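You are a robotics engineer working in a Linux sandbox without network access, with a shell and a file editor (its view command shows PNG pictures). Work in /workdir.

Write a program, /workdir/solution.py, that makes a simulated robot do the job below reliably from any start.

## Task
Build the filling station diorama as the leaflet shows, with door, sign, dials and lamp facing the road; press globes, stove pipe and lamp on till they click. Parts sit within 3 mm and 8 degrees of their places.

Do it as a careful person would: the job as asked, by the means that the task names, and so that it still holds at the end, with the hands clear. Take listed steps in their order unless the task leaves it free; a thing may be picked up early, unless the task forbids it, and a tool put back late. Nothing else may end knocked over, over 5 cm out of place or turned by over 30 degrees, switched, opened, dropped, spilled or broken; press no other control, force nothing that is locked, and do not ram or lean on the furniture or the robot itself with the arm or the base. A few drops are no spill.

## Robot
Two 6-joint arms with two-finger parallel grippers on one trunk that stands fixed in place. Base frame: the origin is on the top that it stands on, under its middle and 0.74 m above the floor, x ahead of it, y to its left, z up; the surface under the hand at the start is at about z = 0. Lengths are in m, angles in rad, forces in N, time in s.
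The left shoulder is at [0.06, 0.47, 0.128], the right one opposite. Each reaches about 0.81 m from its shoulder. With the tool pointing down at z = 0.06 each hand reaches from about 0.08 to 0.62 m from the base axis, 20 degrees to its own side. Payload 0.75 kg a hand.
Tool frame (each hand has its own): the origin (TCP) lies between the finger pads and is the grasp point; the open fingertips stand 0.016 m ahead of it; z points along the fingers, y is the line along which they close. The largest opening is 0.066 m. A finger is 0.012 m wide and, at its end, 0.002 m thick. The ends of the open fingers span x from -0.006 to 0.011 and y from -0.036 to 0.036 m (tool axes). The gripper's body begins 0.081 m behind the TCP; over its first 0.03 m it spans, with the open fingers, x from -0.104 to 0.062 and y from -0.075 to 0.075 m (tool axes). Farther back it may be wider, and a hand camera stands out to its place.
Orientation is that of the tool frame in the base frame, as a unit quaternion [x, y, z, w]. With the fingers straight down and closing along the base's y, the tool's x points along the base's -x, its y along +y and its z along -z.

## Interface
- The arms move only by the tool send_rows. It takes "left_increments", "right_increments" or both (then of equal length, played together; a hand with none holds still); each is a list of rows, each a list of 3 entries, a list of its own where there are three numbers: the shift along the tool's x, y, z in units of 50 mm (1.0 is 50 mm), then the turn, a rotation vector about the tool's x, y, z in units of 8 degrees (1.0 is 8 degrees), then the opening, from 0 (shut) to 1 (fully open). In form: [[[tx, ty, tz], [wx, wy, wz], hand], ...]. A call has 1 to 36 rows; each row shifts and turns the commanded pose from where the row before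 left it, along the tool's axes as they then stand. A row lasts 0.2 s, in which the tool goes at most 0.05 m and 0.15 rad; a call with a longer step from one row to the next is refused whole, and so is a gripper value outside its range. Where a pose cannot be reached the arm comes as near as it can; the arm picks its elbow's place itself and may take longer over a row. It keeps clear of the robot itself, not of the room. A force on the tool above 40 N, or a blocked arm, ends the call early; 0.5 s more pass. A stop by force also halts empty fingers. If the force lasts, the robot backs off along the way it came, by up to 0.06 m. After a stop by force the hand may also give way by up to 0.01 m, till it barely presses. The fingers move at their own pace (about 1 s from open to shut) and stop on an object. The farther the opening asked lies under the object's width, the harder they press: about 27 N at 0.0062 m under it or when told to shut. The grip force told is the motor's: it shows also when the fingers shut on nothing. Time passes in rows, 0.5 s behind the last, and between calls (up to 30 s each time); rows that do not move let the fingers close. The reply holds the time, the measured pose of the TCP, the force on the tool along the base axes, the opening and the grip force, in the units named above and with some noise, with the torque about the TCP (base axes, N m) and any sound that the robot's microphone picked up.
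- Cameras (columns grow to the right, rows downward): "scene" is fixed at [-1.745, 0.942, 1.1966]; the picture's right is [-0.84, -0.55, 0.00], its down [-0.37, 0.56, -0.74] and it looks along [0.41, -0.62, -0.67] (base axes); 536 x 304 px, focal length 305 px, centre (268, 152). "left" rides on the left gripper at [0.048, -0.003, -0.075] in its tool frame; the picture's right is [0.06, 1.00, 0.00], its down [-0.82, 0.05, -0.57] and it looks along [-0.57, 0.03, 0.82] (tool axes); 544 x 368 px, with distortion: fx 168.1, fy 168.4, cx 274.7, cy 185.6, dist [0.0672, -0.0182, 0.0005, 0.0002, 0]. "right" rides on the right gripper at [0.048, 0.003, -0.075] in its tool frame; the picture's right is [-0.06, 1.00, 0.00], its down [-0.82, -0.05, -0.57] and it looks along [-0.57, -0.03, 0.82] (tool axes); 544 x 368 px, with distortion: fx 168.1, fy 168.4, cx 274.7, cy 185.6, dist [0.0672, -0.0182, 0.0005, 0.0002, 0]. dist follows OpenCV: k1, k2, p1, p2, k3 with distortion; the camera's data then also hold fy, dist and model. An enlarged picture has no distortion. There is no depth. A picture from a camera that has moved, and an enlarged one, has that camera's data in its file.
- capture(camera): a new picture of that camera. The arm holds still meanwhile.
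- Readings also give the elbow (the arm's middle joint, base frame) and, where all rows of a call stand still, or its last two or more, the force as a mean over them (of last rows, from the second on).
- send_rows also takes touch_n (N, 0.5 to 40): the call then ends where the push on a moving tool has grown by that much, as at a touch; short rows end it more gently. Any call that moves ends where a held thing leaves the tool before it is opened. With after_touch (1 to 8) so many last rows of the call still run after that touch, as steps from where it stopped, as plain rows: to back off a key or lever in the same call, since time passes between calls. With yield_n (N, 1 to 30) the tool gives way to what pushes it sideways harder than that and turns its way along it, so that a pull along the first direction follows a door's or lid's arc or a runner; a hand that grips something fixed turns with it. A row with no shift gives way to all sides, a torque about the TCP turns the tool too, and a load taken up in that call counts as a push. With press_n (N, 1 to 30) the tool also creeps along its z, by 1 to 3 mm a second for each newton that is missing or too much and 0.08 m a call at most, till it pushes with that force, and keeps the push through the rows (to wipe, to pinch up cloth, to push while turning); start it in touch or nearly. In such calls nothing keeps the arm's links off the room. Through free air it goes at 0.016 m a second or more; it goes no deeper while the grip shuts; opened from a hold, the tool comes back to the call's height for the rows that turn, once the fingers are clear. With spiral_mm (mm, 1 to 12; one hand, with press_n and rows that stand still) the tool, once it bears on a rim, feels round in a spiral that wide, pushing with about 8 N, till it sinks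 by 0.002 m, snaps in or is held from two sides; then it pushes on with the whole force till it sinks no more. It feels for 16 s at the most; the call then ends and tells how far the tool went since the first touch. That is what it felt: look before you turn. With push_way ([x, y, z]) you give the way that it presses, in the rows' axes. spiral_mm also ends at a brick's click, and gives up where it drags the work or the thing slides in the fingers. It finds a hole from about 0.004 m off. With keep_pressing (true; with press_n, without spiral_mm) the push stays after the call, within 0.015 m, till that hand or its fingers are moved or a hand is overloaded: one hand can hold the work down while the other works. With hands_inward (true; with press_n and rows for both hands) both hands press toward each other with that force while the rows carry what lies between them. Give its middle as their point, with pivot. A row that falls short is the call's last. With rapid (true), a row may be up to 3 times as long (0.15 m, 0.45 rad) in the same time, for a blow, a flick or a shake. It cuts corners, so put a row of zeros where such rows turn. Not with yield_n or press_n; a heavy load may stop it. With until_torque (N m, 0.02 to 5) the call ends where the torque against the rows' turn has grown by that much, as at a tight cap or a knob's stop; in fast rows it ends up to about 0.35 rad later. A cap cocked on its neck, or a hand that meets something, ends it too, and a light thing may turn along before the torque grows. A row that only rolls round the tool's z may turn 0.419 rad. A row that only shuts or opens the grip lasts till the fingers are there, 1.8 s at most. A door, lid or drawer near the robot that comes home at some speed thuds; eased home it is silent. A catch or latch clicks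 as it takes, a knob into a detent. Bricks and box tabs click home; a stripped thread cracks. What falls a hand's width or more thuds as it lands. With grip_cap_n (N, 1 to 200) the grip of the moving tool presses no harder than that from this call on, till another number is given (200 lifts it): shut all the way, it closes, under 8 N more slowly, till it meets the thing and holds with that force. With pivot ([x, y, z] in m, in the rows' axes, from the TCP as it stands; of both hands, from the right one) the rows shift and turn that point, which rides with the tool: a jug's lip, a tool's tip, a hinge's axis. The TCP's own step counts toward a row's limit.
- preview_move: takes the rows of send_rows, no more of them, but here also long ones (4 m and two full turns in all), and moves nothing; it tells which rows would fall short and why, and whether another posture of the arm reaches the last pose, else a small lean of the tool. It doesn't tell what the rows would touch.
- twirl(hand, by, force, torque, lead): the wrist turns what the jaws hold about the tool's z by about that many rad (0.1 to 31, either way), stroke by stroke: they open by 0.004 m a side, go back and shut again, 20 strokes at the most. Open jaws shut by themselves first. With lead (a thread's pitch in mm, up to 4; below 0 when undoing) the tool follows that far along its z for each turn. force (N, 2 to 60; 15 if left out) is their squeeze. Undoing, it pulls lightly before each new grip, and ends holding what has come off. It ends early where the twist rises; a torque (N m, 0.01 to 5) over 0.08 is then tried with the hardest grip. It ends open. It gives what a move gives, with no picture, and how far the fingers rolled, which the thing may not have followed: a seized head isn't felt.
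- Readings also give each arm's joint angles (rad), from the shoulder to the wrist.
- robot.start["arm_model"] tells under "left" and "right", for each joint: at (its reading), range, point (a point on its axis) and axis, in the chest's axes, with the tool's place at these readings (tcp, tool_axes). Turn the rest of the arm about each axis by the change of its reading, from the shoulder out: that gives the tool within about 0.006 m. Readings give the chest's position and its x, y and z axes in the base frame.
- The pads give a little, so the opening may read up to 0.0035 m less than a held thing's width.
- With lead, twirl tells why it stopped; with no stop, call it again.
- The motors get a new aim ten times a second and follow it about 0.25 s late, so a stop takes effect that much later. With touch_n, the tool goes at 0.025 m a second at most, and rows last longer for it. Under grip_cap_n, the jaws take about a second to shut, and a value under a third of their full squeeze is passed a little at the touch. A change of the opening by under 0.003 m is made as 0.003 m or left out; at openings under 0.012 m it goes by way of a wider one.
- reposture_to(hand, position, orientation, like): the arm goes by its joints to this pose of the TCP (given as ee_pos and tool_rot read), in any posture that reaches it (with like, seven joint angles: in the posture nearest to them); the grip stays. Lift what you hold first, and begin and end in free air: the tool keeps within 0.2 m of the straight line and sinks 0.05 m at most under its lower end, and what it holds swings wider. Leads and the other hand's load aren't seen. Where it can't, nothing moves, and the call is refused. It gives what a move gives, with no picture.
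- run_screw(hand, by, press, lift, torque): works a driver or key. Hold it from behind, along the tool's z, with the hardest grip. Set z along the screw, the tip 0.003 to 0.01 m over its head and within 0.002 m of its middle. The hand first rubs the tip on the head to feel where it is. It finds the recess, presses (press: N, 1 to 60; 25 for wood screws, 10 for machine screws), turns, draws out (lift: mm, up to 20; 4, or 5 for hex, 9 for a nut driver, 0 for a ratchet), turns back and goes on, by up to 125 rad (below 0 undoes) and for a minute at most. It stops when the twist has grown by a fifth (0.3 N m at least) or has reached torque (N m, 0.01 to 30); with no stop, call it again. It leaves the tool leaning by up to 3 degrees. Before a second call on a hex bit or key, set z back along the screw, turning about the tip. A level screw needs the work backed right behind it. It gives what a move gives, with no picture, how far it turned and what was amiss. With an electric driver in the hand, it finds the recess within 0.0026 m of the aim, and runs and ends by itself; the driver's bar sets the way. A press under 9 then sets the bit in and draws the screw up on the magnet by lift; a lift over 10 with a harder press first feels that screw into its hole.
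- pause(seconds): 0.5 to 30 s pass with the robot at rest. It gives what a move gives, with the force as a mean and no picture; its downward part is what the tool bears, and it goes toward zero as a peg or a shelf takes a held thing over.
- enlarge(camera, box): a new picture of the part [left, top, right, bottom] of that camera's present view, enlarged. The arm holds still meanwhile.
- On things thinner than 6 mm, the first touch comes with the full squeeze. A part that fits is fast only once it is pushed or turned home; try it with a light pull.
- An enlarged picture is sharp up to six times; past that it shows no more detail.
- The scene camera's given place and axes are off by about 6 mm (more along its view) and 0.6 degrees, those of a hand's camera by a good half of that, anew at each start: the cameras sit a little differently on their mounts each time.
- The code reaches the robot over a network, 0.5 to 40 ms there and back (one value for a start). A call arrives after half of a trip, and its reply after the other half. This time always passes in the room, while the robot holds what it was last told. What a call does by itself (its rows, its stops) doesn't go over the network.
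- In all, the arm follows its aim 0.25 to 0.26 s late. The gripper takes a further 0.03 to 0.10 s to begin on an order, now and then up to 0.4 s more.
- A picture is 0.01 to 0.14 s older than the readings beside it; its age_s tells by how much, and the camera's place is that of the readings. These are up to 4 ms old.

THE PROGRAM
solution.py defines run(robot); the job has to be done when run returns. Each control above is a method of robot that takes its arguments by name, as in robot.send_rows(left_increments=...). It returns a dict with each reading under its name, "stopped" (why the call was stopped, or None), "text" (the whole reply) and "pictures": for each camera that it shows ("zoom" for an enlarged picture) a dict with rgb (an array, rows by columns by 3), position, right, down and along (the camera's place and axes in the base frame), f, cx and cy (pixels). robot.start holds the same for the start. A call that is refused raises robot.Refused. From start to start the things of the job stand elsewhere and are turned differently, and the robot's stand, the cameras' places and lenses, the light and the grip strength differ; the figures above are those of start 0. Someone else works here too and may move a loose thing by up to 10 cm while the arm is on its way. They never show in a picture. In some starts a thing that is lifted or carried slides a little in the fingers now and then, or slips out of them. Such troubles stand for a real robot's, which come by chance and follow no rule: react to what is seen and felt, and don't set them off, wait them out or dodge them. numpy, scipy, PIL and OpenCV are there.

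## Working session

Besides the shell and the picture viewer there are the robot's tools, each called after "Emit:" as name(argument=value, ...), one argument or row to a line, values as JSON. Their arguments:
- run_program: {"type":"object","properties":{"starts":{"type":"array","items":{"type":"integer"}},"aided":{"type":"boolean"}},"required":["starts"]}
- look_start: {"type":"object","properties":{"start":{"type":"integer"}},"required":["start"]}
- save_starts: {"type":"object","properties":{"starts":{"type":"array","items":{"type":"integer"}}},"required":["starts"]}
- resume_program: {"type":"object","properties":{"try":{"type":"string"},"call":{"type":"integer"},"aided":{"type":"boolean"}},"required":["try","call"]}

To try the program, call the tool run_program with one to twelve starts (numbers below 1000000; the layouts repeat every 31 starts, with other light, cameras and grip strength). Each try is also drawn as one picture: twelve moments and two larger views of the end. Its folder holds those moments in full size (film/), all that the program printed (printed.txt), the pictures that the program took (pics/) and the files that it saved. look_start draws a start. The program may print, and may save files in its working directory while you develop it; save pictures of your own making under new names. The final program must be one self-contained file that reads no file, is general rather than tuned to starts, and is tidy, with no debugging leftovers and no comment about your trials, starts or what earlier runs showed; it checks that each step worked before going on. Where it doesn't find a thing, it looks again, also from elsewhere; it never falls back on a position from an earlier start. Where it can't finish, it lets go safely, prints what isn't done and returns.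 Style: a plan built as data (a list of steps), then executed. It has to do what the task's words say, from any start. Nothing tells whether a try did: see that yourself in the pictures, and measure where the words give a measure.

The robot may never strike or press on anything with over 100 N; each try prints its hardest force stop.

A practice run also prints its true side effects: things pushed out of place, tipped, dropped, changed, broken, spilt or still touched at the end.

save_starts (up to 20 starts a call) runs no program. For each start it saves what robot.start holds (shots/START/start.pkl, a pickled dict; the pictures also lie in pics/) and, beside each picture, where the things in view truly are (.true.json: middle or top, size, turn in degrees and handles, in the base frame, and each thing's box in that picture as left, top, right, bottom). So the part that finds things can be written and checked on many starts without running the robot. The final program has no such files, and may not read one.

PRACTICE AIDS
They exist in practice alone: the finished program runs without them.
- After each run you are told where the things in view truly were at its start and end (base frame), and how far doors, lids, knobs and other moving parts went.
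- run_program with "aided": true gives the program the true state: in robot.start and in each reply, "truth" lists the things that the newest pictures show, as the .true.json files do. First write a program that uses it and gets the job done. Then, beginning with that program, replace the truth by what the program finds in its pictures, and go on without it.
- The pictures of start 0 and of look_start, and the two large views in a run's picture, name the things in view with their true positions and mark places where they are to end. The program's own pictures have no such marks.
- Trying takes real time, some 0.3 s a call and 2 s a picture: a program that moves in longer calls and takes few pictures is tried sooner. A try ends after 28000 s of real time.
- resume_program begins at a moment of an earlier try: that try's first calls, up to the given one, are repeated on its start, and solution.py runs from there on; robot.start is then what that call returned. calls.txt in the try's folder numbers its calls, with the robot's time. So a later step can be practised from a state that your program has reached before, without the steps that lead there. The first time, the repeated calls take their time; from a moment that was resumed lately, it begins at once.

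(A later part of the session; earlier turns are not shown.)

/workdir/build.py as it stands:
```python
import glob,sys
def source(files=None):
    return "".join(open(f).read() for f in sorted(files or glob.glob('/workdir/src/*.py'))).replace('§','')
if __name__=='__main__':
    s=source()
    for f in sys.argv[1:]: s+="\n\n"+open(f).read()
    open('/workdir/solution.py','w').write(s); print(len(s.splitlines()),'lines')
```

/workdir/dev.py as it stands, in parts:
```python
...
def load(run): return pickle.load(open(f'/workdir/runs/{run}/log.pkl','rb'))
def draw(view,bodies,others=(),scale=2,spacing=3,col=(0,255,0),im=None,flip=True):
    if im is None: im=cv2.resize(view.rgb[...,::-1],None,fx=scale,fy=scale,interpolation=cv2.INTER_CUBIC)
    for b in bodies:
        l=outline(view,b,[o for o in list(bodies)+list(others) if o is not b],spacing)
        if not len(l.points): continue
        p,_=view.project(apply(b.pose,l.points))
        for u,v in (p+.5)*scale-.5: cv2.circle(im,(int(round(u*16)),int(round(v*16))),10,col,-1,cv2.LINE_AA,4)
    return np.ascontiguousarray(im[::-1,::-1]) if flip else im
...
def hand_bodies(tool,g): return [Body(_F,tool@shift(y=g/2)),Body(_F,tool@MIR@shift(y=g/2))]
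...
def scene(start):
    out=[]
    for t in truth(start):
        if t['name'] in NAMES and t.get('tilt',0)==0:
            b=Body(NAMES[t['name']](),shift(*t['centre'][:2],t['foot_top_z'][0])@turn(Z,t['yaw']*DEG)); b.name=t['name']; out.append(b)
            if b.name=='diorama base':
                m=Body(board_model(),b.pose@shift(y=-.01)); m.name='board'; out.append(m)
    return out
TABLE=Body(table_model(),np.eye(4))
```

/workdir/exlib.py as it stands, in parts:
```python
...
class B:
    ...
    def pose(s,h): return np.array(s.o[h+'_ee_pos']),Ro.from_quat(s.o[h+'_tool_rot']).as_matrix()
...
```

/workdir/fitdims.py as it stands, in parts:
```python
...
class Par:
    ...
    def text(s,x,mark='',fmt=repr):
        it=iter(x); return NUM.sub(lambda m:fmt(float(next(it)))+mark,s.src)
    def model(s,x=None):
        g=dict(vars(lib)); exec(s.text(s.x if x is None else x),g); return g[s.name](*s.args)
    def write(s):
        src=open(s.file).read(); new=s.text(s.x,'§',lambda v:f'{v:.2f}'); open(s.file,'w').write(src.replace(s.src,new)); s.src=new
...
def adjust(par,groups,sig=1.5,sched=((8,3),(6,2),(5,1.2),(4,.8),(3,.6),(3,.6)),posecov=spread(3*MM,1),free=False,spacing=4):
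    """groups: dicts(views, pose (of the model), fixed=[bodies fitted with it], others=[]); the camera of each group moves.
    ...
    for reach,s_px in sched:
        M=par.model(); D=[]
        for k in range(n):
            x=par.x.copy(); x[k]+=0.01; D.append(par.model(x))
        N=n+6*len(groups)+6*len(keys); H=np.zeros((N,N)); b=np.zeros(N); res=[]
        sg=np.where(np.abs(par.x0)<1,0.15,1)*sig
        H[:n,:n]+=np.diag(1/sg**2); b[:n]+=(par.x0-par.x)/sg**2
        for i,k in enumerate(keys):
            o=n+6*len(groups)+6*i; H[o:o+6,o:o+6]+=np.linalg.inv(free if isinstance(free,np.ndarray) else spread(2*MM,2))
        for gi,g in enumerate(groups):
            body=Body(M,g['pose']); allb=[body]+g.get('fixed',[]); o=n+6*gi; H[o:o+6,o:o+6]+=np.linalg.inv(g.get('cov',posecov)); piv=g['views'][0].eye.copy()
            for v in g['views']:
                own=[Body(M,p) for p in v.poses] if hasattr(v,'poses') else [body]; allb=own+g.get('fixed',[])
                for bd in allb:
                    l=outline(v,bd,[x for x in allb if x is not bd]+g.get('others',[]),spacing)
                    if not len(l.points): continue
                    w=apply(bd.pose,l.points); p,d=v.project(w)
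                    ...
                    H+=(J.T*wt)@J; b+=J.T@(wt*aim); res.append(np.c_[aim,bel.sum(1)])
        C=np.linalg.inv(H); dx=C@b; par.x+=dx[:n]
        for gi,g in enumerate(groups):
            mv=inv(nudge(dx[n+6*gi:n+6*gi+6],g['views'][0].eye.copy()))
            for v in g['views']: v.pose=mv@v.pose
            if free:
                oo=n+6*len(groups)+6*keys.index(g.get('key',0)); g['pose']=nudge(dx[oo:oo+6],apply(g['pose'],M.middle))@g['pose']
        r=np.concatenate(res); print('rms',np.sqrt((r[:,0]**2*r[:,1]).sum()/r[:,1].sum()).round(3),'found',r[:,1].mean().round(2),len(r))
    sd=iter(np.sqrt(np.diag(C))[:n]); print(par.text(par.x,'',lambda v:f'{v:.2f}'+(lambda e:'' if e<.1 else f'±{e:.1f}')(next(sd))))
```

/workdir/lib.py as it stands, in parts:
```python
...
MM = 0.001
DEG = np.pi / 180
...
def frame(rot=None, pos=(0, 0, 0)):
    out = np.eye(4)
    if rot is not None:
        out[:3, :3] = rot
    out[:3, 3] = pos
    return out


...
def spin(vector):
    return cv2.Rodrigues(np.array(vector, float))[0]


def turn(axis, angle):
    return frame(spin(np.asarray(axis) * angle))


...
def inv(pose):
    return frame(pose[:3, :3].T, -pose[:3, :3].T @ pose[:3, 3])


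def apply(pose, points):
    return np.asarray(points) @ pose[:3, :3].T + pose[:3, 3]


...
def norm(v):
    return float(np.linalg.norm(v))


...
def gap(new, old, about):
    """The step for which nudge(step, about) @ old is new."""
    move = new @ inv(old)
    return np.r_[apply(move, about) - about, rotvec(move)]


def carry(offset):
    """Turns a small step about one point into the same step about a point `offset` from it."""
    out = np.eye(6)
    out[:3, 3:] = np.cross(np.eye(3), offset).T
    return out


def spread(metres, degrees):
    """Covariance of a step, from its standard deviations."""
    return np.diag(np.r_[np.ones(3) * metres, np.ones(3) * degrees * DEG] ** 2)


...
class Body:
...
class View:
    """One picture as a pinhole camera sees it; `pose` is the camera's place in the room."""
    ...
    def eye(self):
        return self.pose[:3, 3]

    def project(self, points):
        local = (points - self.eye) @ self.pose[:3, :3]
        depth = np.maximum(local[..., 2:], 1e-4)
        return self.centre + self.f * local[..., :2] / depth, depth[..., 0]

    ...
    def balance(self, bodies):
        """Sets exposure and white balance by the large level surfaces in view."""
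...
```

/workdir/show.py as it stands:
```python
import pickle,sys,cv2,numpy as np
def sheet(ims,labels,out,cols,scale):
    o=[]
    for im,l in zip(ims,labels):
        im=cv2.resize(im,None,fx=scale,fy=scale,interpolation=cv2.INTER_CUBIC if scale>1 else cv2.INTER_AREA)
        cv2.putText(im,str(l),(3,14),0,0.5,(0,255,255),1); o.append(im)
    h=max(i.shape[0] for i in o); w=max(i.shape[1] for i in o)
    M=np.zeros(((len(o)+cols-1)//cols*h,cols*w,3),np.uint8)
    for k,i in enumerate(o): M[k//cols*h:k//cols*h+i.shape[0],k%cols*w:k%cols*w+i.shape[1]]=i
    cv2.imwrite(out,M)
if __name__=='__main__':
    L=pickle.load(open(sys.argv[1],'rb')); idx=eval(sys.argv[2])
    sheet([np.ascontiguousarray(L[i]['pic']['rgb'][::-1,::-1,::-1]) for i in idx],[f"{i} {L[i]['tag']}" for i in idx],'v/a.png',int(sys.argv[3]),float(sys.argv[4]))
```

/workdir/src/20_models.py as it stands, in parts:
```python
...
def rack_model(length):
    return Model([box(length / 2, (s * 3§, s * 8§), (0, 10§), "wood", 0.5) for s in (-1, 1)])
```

```bash
cd /workdir; cat > src/40_kin.py <<'E'


# ---------------------------------------------------------------- arm kinematics
# Six angles: waist, shoulder, elbow, forearm roll, wrist pitch, wrist roll.

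SHOULDER = {"left": np.array([0.06, 0.47, 0.128]), "right": np.array([0.06, -0.47, 0.128])}
JOINT_SIGN = {"left": np.array([-1, 1, 1, -1, 1, -1]), "right": np.ones(6)}
JOINT_AXES = np.array([Z, Y, Y, Z, Y, Z])
LINKS = np.array([[0, 0, 0], [0.05955, 0, 0.3], [0, 0, 0.3], [0, 0, 0], [0, 0, 0], [0, 0, 0.2]])
LOWEST = np.array([-2.6, -0.6, 0.45, -2.9, 0.3, -2.95])
HIGHEST = np.array([2.6, 1.17, 2.62, 2.9, 2.12, 2.95])


def forward(hand, q):
    """The tool's pose, and the step it makes for a small turn of each joint."""
    rot, pos, points, axes = np.eye(3), SHOULDER[hand], [], []
    for angle, axis, link in zip(q, JOINT_AXES, LINKS):
        points.append(pos)
        axes.append(rot @ axis)
        rot = rot @ spin(axis * angle)
        pos = pos + rot @ link
    return frame(rot, pos), np.r_[np.cross(axes, pos - np.array(points)).T, np.transpose(axes)]


def joints(hand, poses):
    """Joint angles for one pose or a stack of them; out of reach, the elbow angle is too small."""
    rot = poses[..., :3, :3]
    x, y, z = np.moveaxis(poses[..., :3, 3] - LINKS[5, 2] * rot[..., 2] - SHOULDER[hand], -1, 0)
    waist, out = np.arctan2(y, x), np.hypot(x, y)
    upper, lower, crook = norm(LINKS[1]), LINKS[2, 2], np.arctan2(LINKS[1, 0], LINKS[1, 2])
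    bend = np.arccos(np.clip((out ** 2 + z ** 2 - upper ** 2 - lower ** 2) / (2 * upper * lower), -1, 1))
    shoulder = np.arctan2(out, z) - np.arctan2(lower * np.sin(bend), upper + lower * np.cos(bend)) - crook
    cw, sw, cp, sp = np.cos(waist), np.sin(waist), np.cos(shoulder + bend + crook), np.sin(shoulder + bend + crook)
    forearm = np.stack([np.stack([cw * cp, sw * cp, -sp], -1), np.stack([-sw, cw, 0 * sp], -1),
                        np.stack([cw * sp, sw * sp, cp], -1)], -2)
    m = forearm @ rot
    return np.stack([waist, shoulder, bend + crook, np.arctan2(m[..., 1, 2], m[..., 0, 2]),
                     np.arccos(np.clip(m[..., 2, 2], -1, 1)), np.arctan2(m[..., 2, 1], -m[..., 2, 0])], -1)


def slack(q):
    """How far the joints are from the ends of their comfortable range; below zero outside it."""
    return np.minimum(q - LOWEST, HIGHEST - q).min(-1)
E
cat > t8.py <<'E'
from dev import *
D=pickle.load(open('v/loc.pkl','rb'))
U=np.r_[[1000]*3,[57.3]*3]
def grav(h,q):
    rot,pos,pts,axes,com=np.eye(3),SHOULDER[h],[],[],[]
    for k,(a,ax,l) in enumerate(zip(q,JOINT_AXES,LINKS)):
        pts.append(pos); axes.append(rot@ax); rot=rot@spin(ax*a); com.append(pos+rot@l*[0,.68,.55,0,0,.42][k]); pos=pos+rot@l
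    m=np.array([0,.8,.85,0,0,.8])
    return np.array([sum(m[k]*np.cross(com[k]-pts[j],-9.81*Z)@axes[j] for k in range(j,6)) for j in range(6)])
for st,h in(('start17','left'),('start17','right'),('start1','right')):
    E=[e for (r,i),e in D.items() if r.endswith(st) and e['h']==h and e['wide'] and (r.startswith('007') or st=='start1')]
    rows=[]
    for e in E:
        q=np.delete(e['q'],2)*JOINT_SIGN[h]; q=joints(h,e['read']); T,J=forward(h,q)
        y=gap(e['true'],T,T[:3,3]); Cc=carry(T[:3,3]-e['pose'][:3,3]); C=Cc@e['cov']@Cc.T
        t=grav(h,q); rows.append((q,J,y,C,t,T))
        print(q.round(2),(np.linalg.solve(J,y)*57.3).round(2),t.round(2))
    for name,feat,pri in(('off',lambda q,J,t,T:J,[3]*6),('off+tau',lambda q,J,t,T:np.c_[J,J*t],[3]*6+[1]*6),('off+tau+tool',lambda q,J,t,T:np.c_[J,J*t,np.kron(np.eye(2),T[:3,:3])],[3]*6+[1]*6+[.1]*3+[.5]*3),('off+tau+sign+tool',lambda q,J,t,T:np.c_[J,J*t,J*np.tanh(t/.05),np.kron(np.eye(2),T[:3,:3])],[3]*6+[1]*6+[1]*6+[.1]*3+[.5]*3)):
        H=np.diag(1/(np.array(pri)*DEG)**2);b=0
        for q,J,y,C,t,T in rows:
            F=feat(q,J,t,T); W=np.linalg.inv(C+spread(.5*MM,.1)); H=H+F.T@W@F; b=b+F.T@W@y
        x=np.linalg.solve(H,b); r=np.array([(y-feat(q,J,t,T)@x)*U for q,J,y,C,t,T in rows])
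        print(st,h,name,(x*57.3).round(2),'rms',r.std(0).round(2))
E
python t8.py
```

```text
[-0.86  0.49  1.12  0.02  1.27 -0.08] [-1.55  0.78 -1.14  4.13  0.5  -0.01] [ 0.    8.07  3.9  -0.01  0.17 -0.  ]
[-0.83  0.33  1.38  0.01  1.19 -0.05] [-1.53  0.56 -0.72  4.11  0.16  0.03] [ 0.    7.15  3.86 -0.01  0.16  0.  ]
[-1.07  0.22  1.79  0.85  0.68 -1.3 ] [-1.46  0.48 -0.34  4.25 -0.27  0.27] [ 0.    6.38  3.72 -0.28  0.13  0.  ]
[-0.61  0.23  1.78 -0.86  0.72  1.33] [-1.49  0.52 -0.56  4.46  0.09 -0.04] [0.   6.41 3.71 0.3  0.11 0.  ]
[-0.74 -0.09  2.21  0.77  0.38 -1.03] [-1.73  0.29 -0.14  4.83 -0.1  -0.46] [ 0.    4.31  3.62 -0.15  0.25 -0.  ]
[-0.38 -0.2   2.33  0.06  0.23 -0.09] [-1.87  0.14 -0.03  5.25 -0.24 -1.05] [ 0.    3.6   3.61 -0.01  0.46  0.  ]
[-1.05 -0.57  2.61  0.91  0.87 -1.58] [-2.32  0.71 -0.21  4.89  0.19 -0.99] [ 0.    1.16  3.57 -0.36  0.    0.  ]
[-0.35 -0.27  2.2  -0.21  1.01  0.79] [-1.94  0.43 -0.53  4.33  0.08 -0.41] [0.   3.17 3.63 0.11 0.12 0.  ]
[-0.11 -0.09  2.24 -1.01  1.13  1.98] [-1.8   0.28 -0.38  4.4  -0.11 -0.15] [ 0.    3.88  3.18  0.42 -0.2  -0.  ]
[-0.75  0.03  1.86  0.07  1.09 -0.43] [-1.78  0.35 -0.4   4.29 -0.08 -0.18] [ 0.    5.14  3.65 -0.04  0.11  0.  ]
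[-1.51 -0.29  2.5   1.02  0.86 -1.84] [-1.37  0.53 -0.59  3.86 -0.2   0.71] [ 0.    2.56  3.19 -0.34 -0.12  0.  ]
[-1.53 -0.65  2.73  0.95  0.95 -1.73] [-1.64  0.72 -0.61  4.04 -0.12  0.36] [ 0.    0.56  3.43 -0.38 -0.07  0.  ]
[ 0.   -0.27  2.49 -0.85  1.23  2.16] [-2.06  0.18 -0.4   4.41 -0.17 -0.37] [ 0.    2.4   2.9   0.37 -0.26  0.  ]
[-0.81  0.13  1.72 -0.06  1.11  0.26] [-1.56  0.72 -0.94  4.14  0.48  0.04] [ 0.    5.82  3.7   0.03  0.12 -0.  ]
[-1.15 -0.33  2.43  0.91  0.55 -1.31] [-1.49  0.59 -0.41  4.15 -0.25  0.37] [ 0.    2.69  3.6  -0.23  0.13  0.  ]
start17 left off [-1.63  0.41 -0.35  4.21 -0.11  0.13] rms [0.81 0.56 0.52 0.09 0.14 0.11]
start17 left off+tau [-1.63  0.52 -0.09  4.22 -0.09  0.11  0.   -0.02 -0.08 -0.09 -0.03  0.  ] rms [0.8  0.58 0.5  0.08 0.16 0.11]
start17 left off+tau+tool [-1.53  0.52 -0.28  4.21 -0.15  0.17  0.   -0.02 -0.   -0.03  0.01  0.   -0.04 -0.04 -0.02  0.09  0.04  0.  ] rms [0.74 0.51 0.52 0.06 0.15 0.1 ]
start17 left off+tau+sign+tool [-1.54  0.46 -0.27  4.21 -0.14  0.17  0.   -0.02 -0.    0.13  0.05  0.    0.    0.05 -0.03 -0.07 -0.02  0.   -0.03 -0.04 -0.02  0.09  0.06  0.  ] rms [0.74 0.51 0.51 0.06 0.15 0.1 ]
[ 0.93  0.35  1.36 -0.04  1.18  0.16] [ 1.07 -1.02  1.49 -0.57 -3.12  0.75] [0.   7.29 3.86 0.02 0.16 0.  ]
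[ 0.83  0.43  1.29 -0.08  1.18  0.33] [ 0.76 -0.58  0.76 -0.09 -2.39  0.27] [ 0.    7.7   3.85  0.05  0.16 -0.  ]
[ 1.04  0.31  1.5  -0.14  1.13  0.55] [ 1.4  -1.17  1.8  -0.89 -3.41  1.4 ] [0.   6.96 3.76 0.08 0.13 0.  ]
[ 0.42  0.05  2.13  1.29  0.78 -1.88] [ 0.43 -1.24  1.79  0.7  -2.78 -0.87] [ 0.    4.96  3.38 -0.37 -0.15 -0.  ]
[ 0.79  0.43  1.52  0.88  0.62 -1.2 ] [ 0.73 -1.23  2.35  1.37 -3.85 -1.56] [ 0.    7.74  3.88 -0.27  0.18  0.  ]
[ 1.    0.19  1.93 -0.26  0.14  0.29] [ 1.12 -0.95  1.58 -1.68 -3.38  1.71] [0.   6.16 3.7  0.02 0.49 0.  ]
[ 0.51  0.32  1.48  0.01  1.15 -0.02] [ 0.08  0.25 -0.52  0.73 -0.91 -0.64] [ 0.    7.01  3.76 -0.01  0.13  0.  ]
[ 0.66 -0.18  2.4  -1.33  0.24  1.53] [ 1.02 -1.38  1.49 -2.07 -2.36  1.99] [ 0.    3.57  3.46  0.12  0.03 -0.  ]
[-0.08  0.21  1.96  1.11  1.18 -2.06] [-0.18 -1.26  1.59 -0.12  3.26 -0.47] [ 0.    5.74  3.13 -0.45 -0.25  0.  ]
[ 0.55 -0.04  1.99  0.08  0.92 -0.1 ] [ 0.78 -1.65  1.88 -0.3   2.18  0.55] [ 0.    4.65  3.64 -0.04  0.17 -0.  ]
[ 0.01 -0.36  2.66  1.42  0.77 -2.03] [-0.25 -2.08  1.68 -0.43  3.29  0.21] [ 0.    1.98  3.09 -0.34 -0.25 -0.  ]
[ 0.69 -0.65  2.83  1.13  0.06 -1.14] [ 2.   -1.16  1.58  1.44  1.05 -1.18] [ 0.    0.71  3.6  -0.03  0.21 -0.  ]
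[ 0.35 -0.16  2.43  0.98  1.14 -2.14] [ 0.85 -1.6   1.74  0.2   2.38  0.26] [ 0.    3.1   2.85 -0.38 -0.27 -0.  ]
[ 0.59 -0.52  2.73  1.19  0.25 -1.38] [ 1.52 -2.12  1.37 -3.58  2.04  3.96] [ 0.    1.38  3.48 -0.12  0.1  -0.  ]
[ 0.46 -0.68  2.84  0.22  0.11 -0.23] [ 0.15 -2.58  1.09 -6.9   4.06  6.48] [ 0.    0.53  3.61 -0.01  0.49  0.  ]
[ 0.33 -0.55  2.55  0.09  0.93 -0.09] [ 1.3  -2.75  1.71 -0.95  3.12  1.54] [ 0.    1.23  3.53 -0.04  0.14 -0.  ]
[ 0.27 -0.53  2.45  0.1   1.02 -0.08] [ 0.41 -2.91  2.68 -0.06  1.78 -0.08] [ 0.    1.5   3.64 -0.05  0.13 -0.  ]
start17 right off [ 1.28 -1.45  1.48 -0.69 -0.26  0.8 ] rms [8.36 5.18 3.18 1.22 1.49 1.22]
start17 right off+tau [ 1.1   0.2   2.67 -0.47  0.1   0.38  0.   -0.21 -0.45 -0.99 -2.42  0.  ] rms [8.1  5.14 4.33 1.02 1.22 1.23]
start17 right off+tau+tool [ 0.16  0.77 -1.37 -0.96 -0.11 -0.08  0.   -0.3   0.73 -1.31 -1.65  0.   -0.05  0.43 -0.02 -1.24 -1.09 -0.  ] rms [7.45 5.33 3.93 1.03 1.23 1.17]
start17 right off+tau+sign+tool [ 0.02  0.87 -0.96 -1.04 -0.36 -0.2   0.   -0.32  0.73 -4.2  -3.38  0.    0.    0.1  -0.11  1.19  0.86  0.   -0.24  0.5  -0.09 -1.36 -1.74 -0.01] rms [7.46 4.81 3.85 0.85 1.34 1.19]
[ 1.05 -0.18  2.24 -0.    1.09  0.  ] [-1.86 -0.9   0.59  4.3  -0.19 -4.16] [ 0.    3.39  3.3   0.   -0.   -0.  ]
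[ 1.24 -0.45  2.51 -0.29  0.85  0.86] [-1.46 -1.14  0.53  4.18 -0.12 -3.9 ] [ 0.    1.81  3.46  0.12  0.14 -0.  ]
[ 1.09 -0.35  2.38 -0.    1.11 -2.76] [-0.93  0.17 -0.19  3.22  0.5  -2.91] [ 0.    2.33  3.33  0.   -0.   -0.  ]
[-0.28 -0.29  2.41  0.44  1.19 -2.06] [-2.49  0.31 -0.29  4.02  0.53 -4.6 ] [ 0.    2.45  3.1  -0.22 -0.13 -0.  ]
[ 0.56 -0.26  2.38 -0.42  1.23  2.15] [ 2.52  1.35 -0.78  1.18  2.6   0.9 ] [ 0.    2.66  3.08  0.22 -0.15  0.  ]
[ 0.23 -0.44  2.54  0.5   0.93 -1.47] [-2.56 -0.56  0.39  4.26  0.35 -4.71] [ 0.    1.73  3.31 -0.22  0.03  0.  ]
[ 0.86 -0.19  2.3  -0.32  1.22  2.21] [-0.68 -0.61  0.96  2.84 -0.59 -2.48] [ 0.    3.16  3.09  0.17 -0.14  0.  ]
[ 0.59 -0.29  2.34 -0.05  1.03  0.62] [-2.4  -1.43  1.63  4.44 -1.75 -4.76] [ 0.    2.71  3.36  0.03  0.04 -0.  ]
[-0.15  0.07  2.06  0.56  1.17 -1.98] [-2.3  -1.06  1.19  4.39 -0.42 -4.51] [ 0.    4.83  3.11 -0.27 -0.14 -0.  ]
[ 0.52  0.14  1.96 -0.51  1.28  2.13] [-1.58  0.32 -0.13  3.31 -0.35 -3.56] [ 0.    5.29  3.1   0.26 -0.18  0.  ]
[ 1.13 -0.1   2.09 -0.16  1.06 -2.31] [-0.93 -0.44  0.63  3.15 -0.1  -2.95] [0.   4.1  3.48 0.08 0.06 0.  ]
start1 right off [-1.63 -0.7   0.52  3.89 -0.32 -3.72] rms [1.64 2.46 1.6  1.29 0.41 0.17]
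start1 right off+tau [-1.6  -0.97 -1.07  3.85 -0.38 -3.69  0.    0.07  0.5  -0.37 -0.1  -0.  ] rms [1.52 2.49 1.41 1.28 0.4  0.15]
start1 right off+tau+tool [-1.73 -0.47 -0.94  3.9  -0.64 -3.75  0.    0.02  0.49 -0.06  0.12  0.    0.    0.01 -0.11 -0.3  -0.43 -0.1 ] rms [1.51 1.91 1.44 1.08 0.34 0.14]
start1 right off+tau+sign+tool [-1.74 -0.44 -1.09  3.88 -0.62 -3.76  0.    0.02  0.57 -0.6   0.94  0.    0.   -0.05 -0.12  0.12 -0.13  0.    0.01  0.01 -0.11 -0.31 -0.44 -0.1 ] rms [1.46 1.91 1.42 1.06 0.35 0.14]
```

```bash
cd /workdir; sed -i 's/; q=joints(h,e\[.read.\]); T,J=forward(h,q)/; T,J=forward(h,q); print((gap(e["read"],T,T[:3,3])*U).round(1),end="") ; T=e["read"]/; s/and e\[.wide.\] and (r.startswith(.007.) or st==.start1.)/and e["wide"] and np.sqrt(e["cov"][3:,3:].trace())<.5*DEG/' t8.py; python t8.py | grep -v '^\[' ; python t8.py | sed -n '26,52p'
```

```text
start17 left off [-1.65  0.37 -0.34  4.22 -0.05  0.03] rms [1.02 0.64 0.62 0.26 0.17 0.16]
start17 left off+tau [-1.66  0.52 -0.35  4.24 -0.04  0.    0.   -0.02 -0.   -0.12 -0.1   0.  ] rms [1.03 0.67 0.6  0.25 0.19 0.15]
start17 left off+tau+tool [-1.58  0.59 -0.3   4.21 -0.04  0.05  0.   -0.03 -0.02 -0.26 -0.18 -0.   -0.   -0.02 -0.02  0.18  0.08  0.02] rms [1.   0.69 0.59 0.17 0.17 0.11]
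start17 left off+tau+sign+tool [-1.59  0.52 -0.44  4.22 -0.03  0.03  0.   -0.03  0.03  0.37  0.18  0.    0.    0.06 -0.05 -0.23 -0.11  0.    0.   -0.02 -0.02  0.18  0.12  0.01] rms [0.95 0.67 0.6  0.17 0.18 0.11]
start17 right off [ 0.63 -1.05  1.18 -0.19 -2.72  0.18] rms [1.5  2.73 2.11 0.27 0.48 0.23]
start17 right off+tau [ 0.6  -1.85  1.99 -0.14 -2.82  0.14  0.    0.13 -0.18  0.19  0.01 -0.  ] rms [1.56 2.86 1.52 0.34 0.43 0.23]
start17 right off+tau+tool [ 0.7  -1.45  1.67 -0.15 -2.8   0.2   0.    0.1  -0.15  0.26 -0.14 -0.    0.09 -0.02 -0.07  0.17 -0.36  0.01] rms [1.59 2.74 1.5  0.33 0.48 0.24]
start17 right off+tau+sign+tool [ 0.69 -1.29  1.59 -0.19 -2.79  0.18  0.    0.1  -0.18 -0.68 -0.34 -0.    0.   -0.14  0.18  0.28  0.06 -0.    0.08 -0.01 -0.07  0.15 -0.37  0.01] rms [1.61 2.68 1.46 0.32 0.47 0.25]
start1 right off [-1.73 -0.82  0.65  3.97 -0.44 -3.86] rms [1.18 1.14 1.12 0.46 0.51 0.17]
start1 right off+tau [-1.75 -0.92  0.32  3.95 -0.54 -3.9   0.    0.02  0.13 -0.5  -0.77 -0.  ] rms [1.23 1.33 1.11 0.42 0.51 0.16]
start1 right off+tau+tool [-1.85 -0.59  0.54  3.94 -0.55 -3.9   0.    0.    0.03 -0.73 -0.2   0.    0.05  0.02 -0.07 -0.32 -0.25 -0.12] rms [1.2  0.78 1.14 0.3  0.33 0.14]
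start1 right off+tau+sign+tool [-1.85 -0.53  0.24  3.94 -0.54 -3.89  0.   -0.    0.11 -0.53  0.45  0.    0.   -0.06  0.03 -0.06 -0.13  0.    0.06  0.02 -0.07 -0.32 -0.23 -0.11] rms [1.18 0.82 1.16 0.29 0.32 0.15]
[-0.1 -0.1 -0.1  0.1 -0.  -0.1][ 0.83  0.43  1.29 -0.08  1.18  0.32] [ 0.76 -0.58  0.76 -0.09 -2.39  0.27] [0.   7.71 3.85 0.05 0.16 0.  ]
[-0.   0.3 -0.   0.  -0.  -0.1][ 1.03  0.31  1.5  -0.14  1.13  0.55] [ 1.4  -1.17  1.8  -0.89 -3.41  1.4 ] [0.   6.96 3.76 0.08 0.13 0.  ]
[-0.1  0.1  0.6  0.1 -0.1  0. ][ 0.42  0.05  2.13  1.28  0.78 -1.87] [ 0.43 -1.24  1.79  0.7  -2.78 -0.86] [ 0.    4.96  3.38 -0.36 -0.15  0.  ]
[-0.8  0.1 -0.3  0.   0.1  0. ][ 0.78  0.43  1.51  0.87  0.62 -1.2 ] [ 0.73 -1.23  2.35  1.35 -3.85 -1.54] [ 0.    7.75  3.89 -0.27  0.18  0.  ]
[-0.2  0.2  0.3  0.1 -0.   0. ][ 1.    0.19  1.93 -0.26  0.14  0.29] [ 1.12 -0.96  1.58 -1.68 -3.38  1.71] [0.   6.17 3.7  0.02 0.49 0.  ]
[ 0.3 -0.1  0.9  0.1 -0.1 -0.1][ 0.51  0.32  1.48  0.01  1.15 -0.02] [ 0.08  0.25 -0.52  0.73 -0.91 -0.64] [ 0.    7.01  3.76 -0.01  0.13 -0.  ]
[-0.3 -0.4 -0.1 -0.  -0.  -0.1][ 0.66 -0.18  2.4  -1.33  0.24  1.52] [ 1.02 -1.38  1.49 -2.06 -2.36  1.97] [ 0.    3.58  3.46  0.12  0.03 -0.  ]
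[ 0.   0.2  0.7 -0.  -0.   0. ][-0.08  0.21  1.96 -2.04 -1.18  1.08] [-0.18 -1.26  1.59 -0.13 -3.26 -0.47] [ 0.    5.74  3.12 -0.45  0.25  0.  ]
[ 0.5 -0.3  0.1  0.   0.  -0.2][ 0.55 -0.04  1.99 -3.06 -0.92  3.04] [ 0.79 -1.65  1.88 -0.29 -2.18  0.55] [ 0.    4.65  3.64 -0.04 -0.17  0.  ]
[-0.1 -0.   0.9  0.   0.1  0.1][ 0.01 -0.36  2.67 -1.72 -0.76  1.1 ] [-0.25 -2.08  1.68 -0.47 -3.28  0.25] [ 0.    1.99  3.08 -0.33  0.25 -0.  ]
[ 0.1 -0.5  0.  -0.   0.  -0.1][ 0.7  -0.65  2.83 -1.98 -0.06  1.97] [ 2.   -1.15  1.58  1.06 -1.05 -0.8 ] [ 0.    0.71  3.6  -0.03 -0.2   0.  ]
[-0.3 -0.2 -0.3  0.1  0.  -0. ][ 0.35 -0.16  2.43 -2.16 -1.14  1.  ] [ 0.85 -1.6   1.74  0.21 -2.38  0.25] [ 0.    3.1   2.86 -0.38  0.27  0.  ]
[ 0.3 -0.1  0.4 -0.1  0.  -0.1][ 0.59 -0.52  2.73 -1.94 -0.25  1.74] [ 1.52 -2.11  1.37 -3.68 -2.02  4.06] [ 0.    1.38  3.48 -0.12 -0.09 -0.  ]
[-0.3 -0.3 -0.3  0.1  0.1 -0. ][ 0.46 -0.68  2.84 -2.96 -0.1   2.95] [ 0.17 -2.57  1.1  -5.59 -4.08  5.18] [ 0.    0.54  3.61 -0.01 -0.5   0.  ]
[ 0.5 -0.   0.4  0.1 -0.  -0.1][ 0.33 -0.55  2.56 -3.06 -0.93  3.05] [ 1.32 -2.75  1.71 -0.94 -3.12  1.54] [ 0.    1.23  3.53 -0.04 -0.14 -0.  ]
[ 0.1  0.   0.5 -0.  -0.1 -0. ][-0.23 -0.03  1.7   0.02  1.48 -0.24] [-0.76 -1.72  1.16 -0.08 -2.08 -0.71] [ 0.    4.81  3.7  -0.01 -0.01 -0.  ]
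[ 0.  -0.   0.3 -0.  -0.  -0. ][-0.23 -0.03  1.7   0.02  1.48 -0.24] [-0.77 -1.77  1.4   0.02 -2.38 -0.75] [ 0.    4.81  3.7  -0.01 -0.01 -0.  ]
[-0.  -0.1  0.3  0.1 -0.  -0. ][ 0.36  0.03  2.26 -1.19  0.27  1.44] [ 0.38 -1.45  1.57  0.06 -2.72  0.49] [0.   4.7  3.23 0.12 0.06 0.  ]
[-0.3  0.1 -0.   0.1  0.1  0.1][-0.18  0.32  1.83  0.92  1.07 -1.9 ] [-0.42 -1.55  2.18  0.11 -2.62 -0.74] [ 0.    6.43  3.2  -0.38 -0.15 -0.  ]
[ 0.1  0.5  0.2 -0.  -0.1  0.1][ 0.38 -0.46  2.47 -0.    1.13  0.03] [ 1.11 -2.25  1.1  -0.49 -1.8   0.88] [ 0.    1.67  3.37  0.   -0.   -0.  ]
[ 0.3  0.1  0.5 -0.  -0.1 -0. ][ 1.02  0.01  2.01 -0.46  1.21  1.86] [ 1.9  -0.86  1.37 -0.76 -2.3   2.09] [ 0.    4.68  3.31  0.25 -0.09  0.  ]
[ 0.5 -0.2  0.3  0.  -0.1 -0.1][0.37 0.18 1.81 0.37 1.41 0.93] [ 0.79 -1.8   2.27 -0.41 -3.74  0.54] [ 0.    5.65  3.26 -0.22 -0.17 -0.  ]
[-0.1  0.1  0.2  0.1 -0.  -0. ][ 0.4  -0.15  2.18 -0.01  0.94  0.05] [ 0.22 -2.31  3.05  0.32 -4.88 -0.43] [0.   3.75 3.45 0.01 0.11 0.  ]
[ 0.3 -0.1  0.6  0.2  0.  -0.2][ 0.82  0.07  1.91  1.48  0.7  -1.77] [ 1.15 -1.25  1.81  0.94 -3.6  -1.06] [ 0.    5.59  3.87 -0.39 -0.13  0.  ]
[-0.3 -0.2 -0.   0.1  0.1  0.1][ 0.82  0.07  1.91  1.48  0.7  -1.77] [ 1.22 -1.32  1.49  0.24 -3.74 -0.16] [ 0.    5.59  3.87 -0.39 -0.13  0.  ]
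start17 right off [ 0.63 -1.05  1.18 -0.19 -2.72  0.18] rms [1.5  2.73 2.11 0.27 0.48 0.23]
start17 right off+tau [ 0.6  -1.85  1.99 -0.14 -2.82  0.14  0.    0.13 -0.18  0.19  0.01 -0.  ] rms [1.56 2.86 1.52 0.34 0.43 0.23]
```

```bash
cd /workdir; cat > t9.py <<'E'
from fitdims import *
import sys
D=pickle.load(open('v/loc.pkl','rb')); LL={}
A,B,C,E='007_start17','009_start17','009_start1','009_start2'
def lying(t,M,roll):
    "pose from truth with a roll about the own axis"
    best=[]
    R=turn(Z,t['yaw']*DEG); return R
def groups(name,shots,poses=None,big=('board','diorama base')):
    G=[]
    for run,z in shots:
        L=LL.setdefault(run,None) or load(run); LL[run]=L; st=int(run.split('start')[1]); S=scene(st); w=z
        while 'dist' not in L[w]['pic']: w-=1
        vs=[View(L[w]['pic']),View(L[z]['pic'])]; d=D[run,z]
        for v in vs: v.pose=d['pose'].copy(); v.hand=hand_bodies(d['true'],d['gap']); v.balance(S+[TABLE])
        if poses: me=None; pose=poses[run,z] if (run,z) in poses else poses[st]
        else:
            c=[b for b in S if b.name==name]; me=min(c,key=lambda b:norm(vs[1].project(b.middle)[0]-vs[1].size/2)); pose=me.pose
        G.append(dict(views=vs,pose=pose.copy(),fixed=[b for b in S if b.name in big],others=[b for b in S if b is not me and b.name not in big]+[TABLE],key=tuple(pose[:3,3].round(3))))
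    return G
def do(name,fn,shots,args=(),poses=None,free=spread(.3*MM,.3),pre=None,write=True,**kw):
    G=groups(name,shots,poses); par=Par(fn,args=args); M=par.model()
    for g in G:
        if pre is not None:
            b=Body(M,g['pose']); f=fit(g['views'][1:],[b],g['others']+g['fixed'],b.middle,pre); g['pose']=f.move@g['pose']; g['key']=id(g)
    adjust(par,G,free=free,sig=2,**{'sched':((14,5),(10,4),(8,3),(6,2),(5,1.2),(4,.8),(3,.6),(3,.6)),**kw})
    if write: par.write()
    M=par.model(); out=[]
    for g in G:
        v=g['views'][1]; b=Body(M,g['pose']); im=draw(v,[b],g['others']+g['fixed'],1.15,5)
        out.append(im)
    return out
if __name__=='__main__':
    ims=do('brick back wall','back_model',[(A,11),(A,13),(B,39)])[:1]
    ims+=do('brick side wall','side_model',[(A,13),(A,15),(B,37),(B,39)])[:2]
    ims+=do('shop front','front_model',[(A,17),(A,19),(A,40),(A,42),(B,35),(B,41),(A,37)])[0:5:2]
    ims+=do('garage sign','sign_model',[(A,9),(A,11),(A,13),(B,39),(B,35)])[:1]
    ims+=do('picket fence','fence_model',[(A,21),(A,23),(A,17),(B,35)])[:2]
    ims+=do('shop counter','counter_model',[(A,23),(A,25),(B,35)])[:1]
    ims+=do('flat roof','roof_model',[(A,44),(A,46),(A,48),(A,52)])[:3]
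    ims+=do('pump island','island_model',[(A,50),(A,52),(A,58),(B,27),(B,29),(B,33)])[1:4:2]
    sheet(ims,range(len(ims)),'v/a.png',3,1)
E
time python t9.py | grep -v rms
```

```text
Traceback (most recent call last):
  File "/workdir/t9.py", line 34, in <module>
    ims=do('brick back wall','back_model',[(A,11),(A,13),(B,39)])[:1]
        ~~^^^^^^^^^^^^^^^^^^^^^^^^^^^^^^^^^^^^^^^^^^^^^^^^^^^^^^^
  File "/workdir/t9.py", line 26, in do
    adjust(par,G,free=free,sig=2,**{'sched':((14,5),(10,4),(8,3),(6,2),(5,1.2),(4,.8),(3,.6),(3,.6)),**kw})
    ~~~~~~^^^^^^^^^^^^^^^^^^^^^^^^^^^^^^^^^^^^^^^^^^^^^^^^^^^^^^^^^^^^^^^^^^^^^^^^^^^^^^^^^^^^^^^^^^^^^^^^^
  File "/workdir/fitdims.py", line 21, in adjust
    n=len(par.x); keys=sorted({g.get('key',0) for g in groups}) if free else []
                                                                   ^^^^
ValueError: The truth value of an array with more than one element is ambiguous. Use a.any() or a.all()

real	0m0.490s
user	0m0.612s
sys	0m0.067s
```

View /workdir/v/a.png

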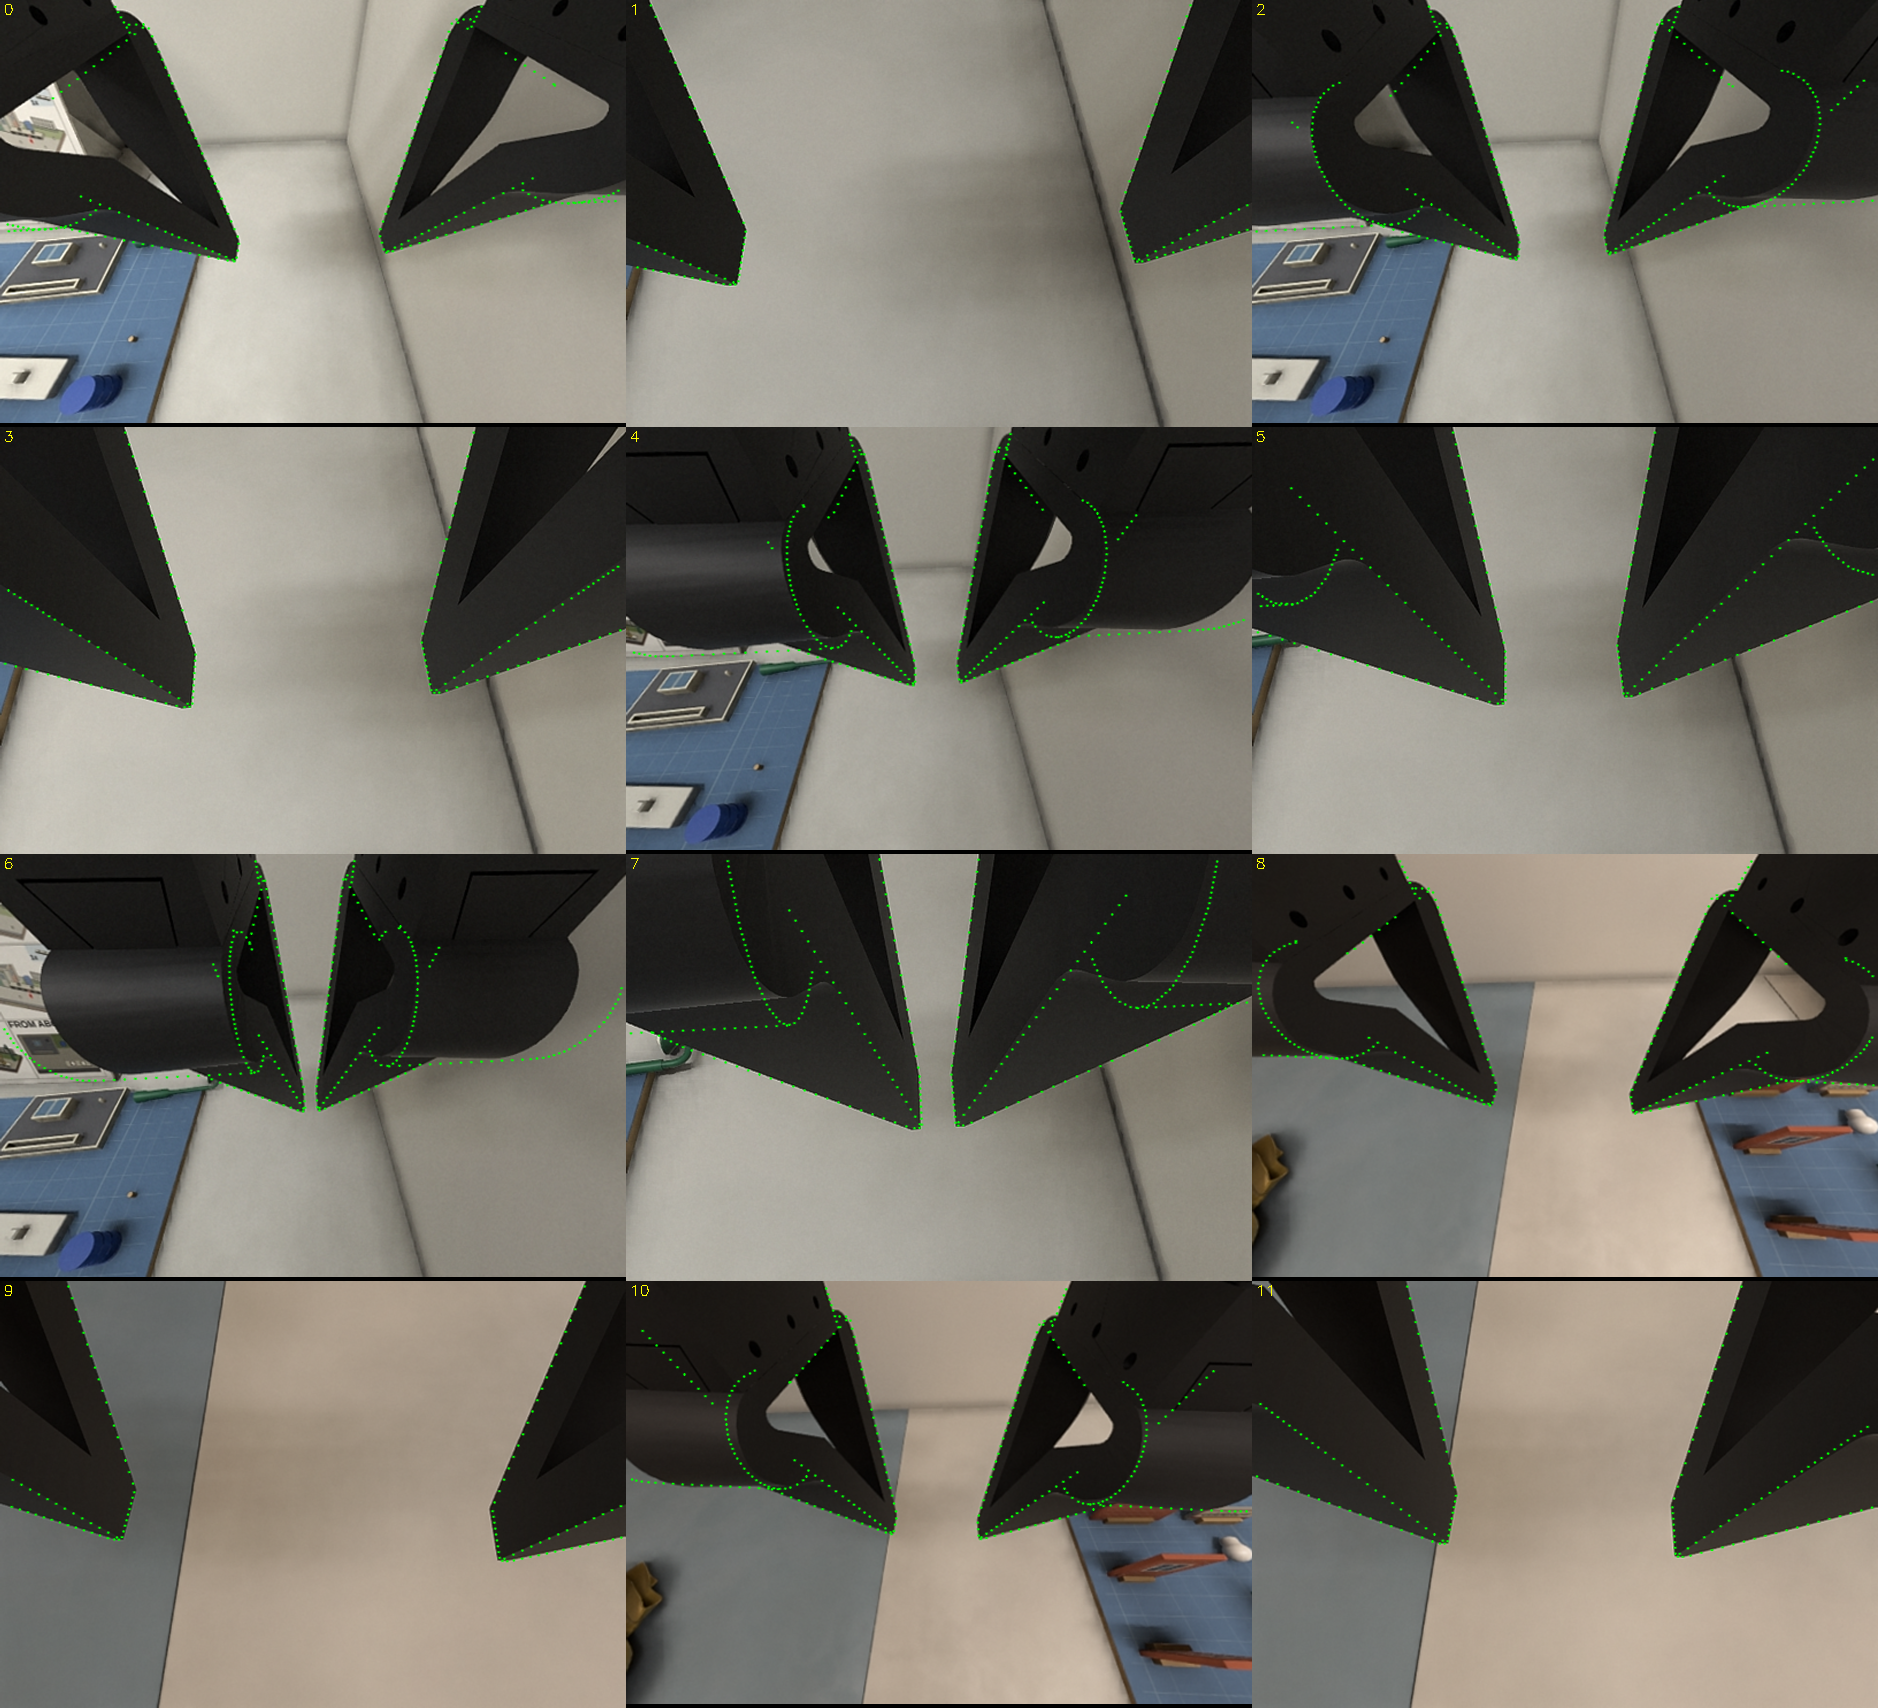

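```bash
cd /workdir; python - <<'E'
s=open('fitdims.py').read()
s=s.replace("    n=len(par.x); keys","    fcov=free; free=isinstance(free,np.ndarray)\n    for g in groups: g['pose0']=g['pose'].copy()\n    n=len(par.x); keys")
s=s.replace("H[o:o+6,o:o+6]+=np.linalg.inv(free if isinstance(free,np.ndarray) else spread(2*MM,2))","W=np.linalg.inv(fcov)*30; H[o:o+6,o:o+6]+=W; g=[g for g in groups if g.get('key',0)==k][0]; b[o:o+6]+=W@gap(g['pose0'],g['pose'],apply(g['pose'],M.middle))")
s=s.replace("print(par.text(par.x,'',lambda v:f'{v:.2f}'+(lambda e:'' if e<.1 else f'±{e:.1f}')(next(sd))))","print(par.text(par.x,'',lambda v:f'{v:.2f}'+(lambda e:'' if e<.2 else f'±{e:.1f}')(next(sd))).rstrip())")
open('fitdims.py','w').write(s)
s=open('dev.py').read()
s=s.replace("            if b.name=='diorama base':","""            if b.name in('brick back wall','brick side wall','shop front','garage sign','picket fence'):
                m=Body(rack_model(t['size'][0]*600),b.pose.copy()); m.name='rack'; out.append(m)
            if b.name=='diorama base':""")
open('dev.py','w').write(s)
E
rm v/a.png; time python t9.py | grep -v rms
```

```text
def back_model():
    return Model([slab(89.07, 75.98, "brick", 1.0)])
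def side_model():
    w, z0, z1, rim, bar = 13.95, 32.55, 60.54, 2.27, 1.00
    solids = [slab(51.08, 76.09, "brick", 1.0)]
    for face, level in (("-y", -2.5), ("+y", 2.5)):
        solids.append(decal(face, level, (w, (z0, z1)), "white"))
        middle = (z0 + z1) / 2
        solids += [decal(face, level, ((a * bar, a * (w - rim)), span), "glass", 2)
                   for a in (-1, 1) for span in ((z0 + rim, middle - bar), (middle + bar, z1 - rim))]
    return Model(solids)
def front_model():
    w, sill, head, x0, x1 = 44.48, 23.54, 60.18, -35.22, 9.18
    spans = [(w, (0, sill)), (w, (head, 75.89)), ((-w, x0), (sill, head)), ((x1, w), (sill, head)),
             ((-14.96, -12.51), (sill, head))]
    return Model([box(x, 2.5, z, "green") for x, z in spans]
                 + [decal("-y", -2.5, ((13.43, 36.79), (1.70±0.4, 58.29)), "white"),
                    decal("-y", -2.5, ((17.31, 32.79), (31.36, 53.60)), "glass", 2),
                    decal("-y", -2.5, (39.20, (63.36, 72.77)), "white"),
                    decal("-y", -2.5, (37.10±2.0, (66.97, 69.34)), "red", 2)])
def sign_model():
    return Model([slab(71.67, 30.05, "grey", 1.0), decal("-y", -2.5, (35.04, (15.06, 29.52)), "red"),
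                  decal("-y", -2.5, (33.40, (15.28, 27.48)), "white", 2)])
def fence_model():
    w, half, top, sill = 37.98, 2.95, 39.90, 12.11
    pickets = [box((x - half, x + half), 2.45, (sill - 1, top), "white", 0.8) for x in np.linspace(half - w, w - half, 8)]
    return Model(pickets + [box(w, 2.5, (0, sill), "white", 0.8), box(w, 2.5, (28.14, 34.03), "white", 0.5)])
def counter_model():
    z, r, d = 28.53, 2.80±2.0, 13
    return Model([box(21.96, 8.97, (0, z), "walnut", 0.5), box(23.01, 10.08, (z, 30.32), "oak", 0.5)]
                 + [decal("-z", 0, disc(s * d, 0, r), "black") for s in (-1, 1)])
def roof_model():
    top = 9.14
    x, y, a, b, h = -9.07, 11.14, 16.93, 12.93, 22.00
    c, d, e = 0.70, 14.43, 10.41
    return Model([box(60.06, 40.78, (0, top), "cream", 0.6), decal("+z", top, (57.98, 38.90), "road"),
                  box((x - a, x + a), (y - b, y + b), (top, h), "cream", 0.8),
                  peg(40.04, 20.06, top, 2.42, 7.92, "cream", 1.75±0.3, 0.56)]
                 + [decal("+z", h, ((x + s * c, x + s * d), (y - e, y + e)), "glass") for s in (-1, 1)]
                 + trough(-0.06, -30.83, top, 72.97, 5.84, 2.44, 7.69, "cream"))
def island_model():
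    top, d, r, h, n, t = 10.57, 23.03, 3.99, 7.76, 1.54±0.7, 0.98
    first, width, pitch, z0, z1 = -53.15, 14.38, 22.13, 1.93, 8.75
    return Model([box(54.99, 14.86, (0, top), "white", 1.5)] + [peg(s * d, 0, top, r, h, "white", n, t, 4) for s in (-1, 1)]
                 + [decal(face, 15 * s, ((-s * x, -s * (x + width)), (z0, z1)), "black")
                    for face, s in (("-y", -1), ("+y", 1)) for x in first + pitch * np.arange(5)])
real	0m11.069s
user	0m16.942s
sys	0m0.150s
```

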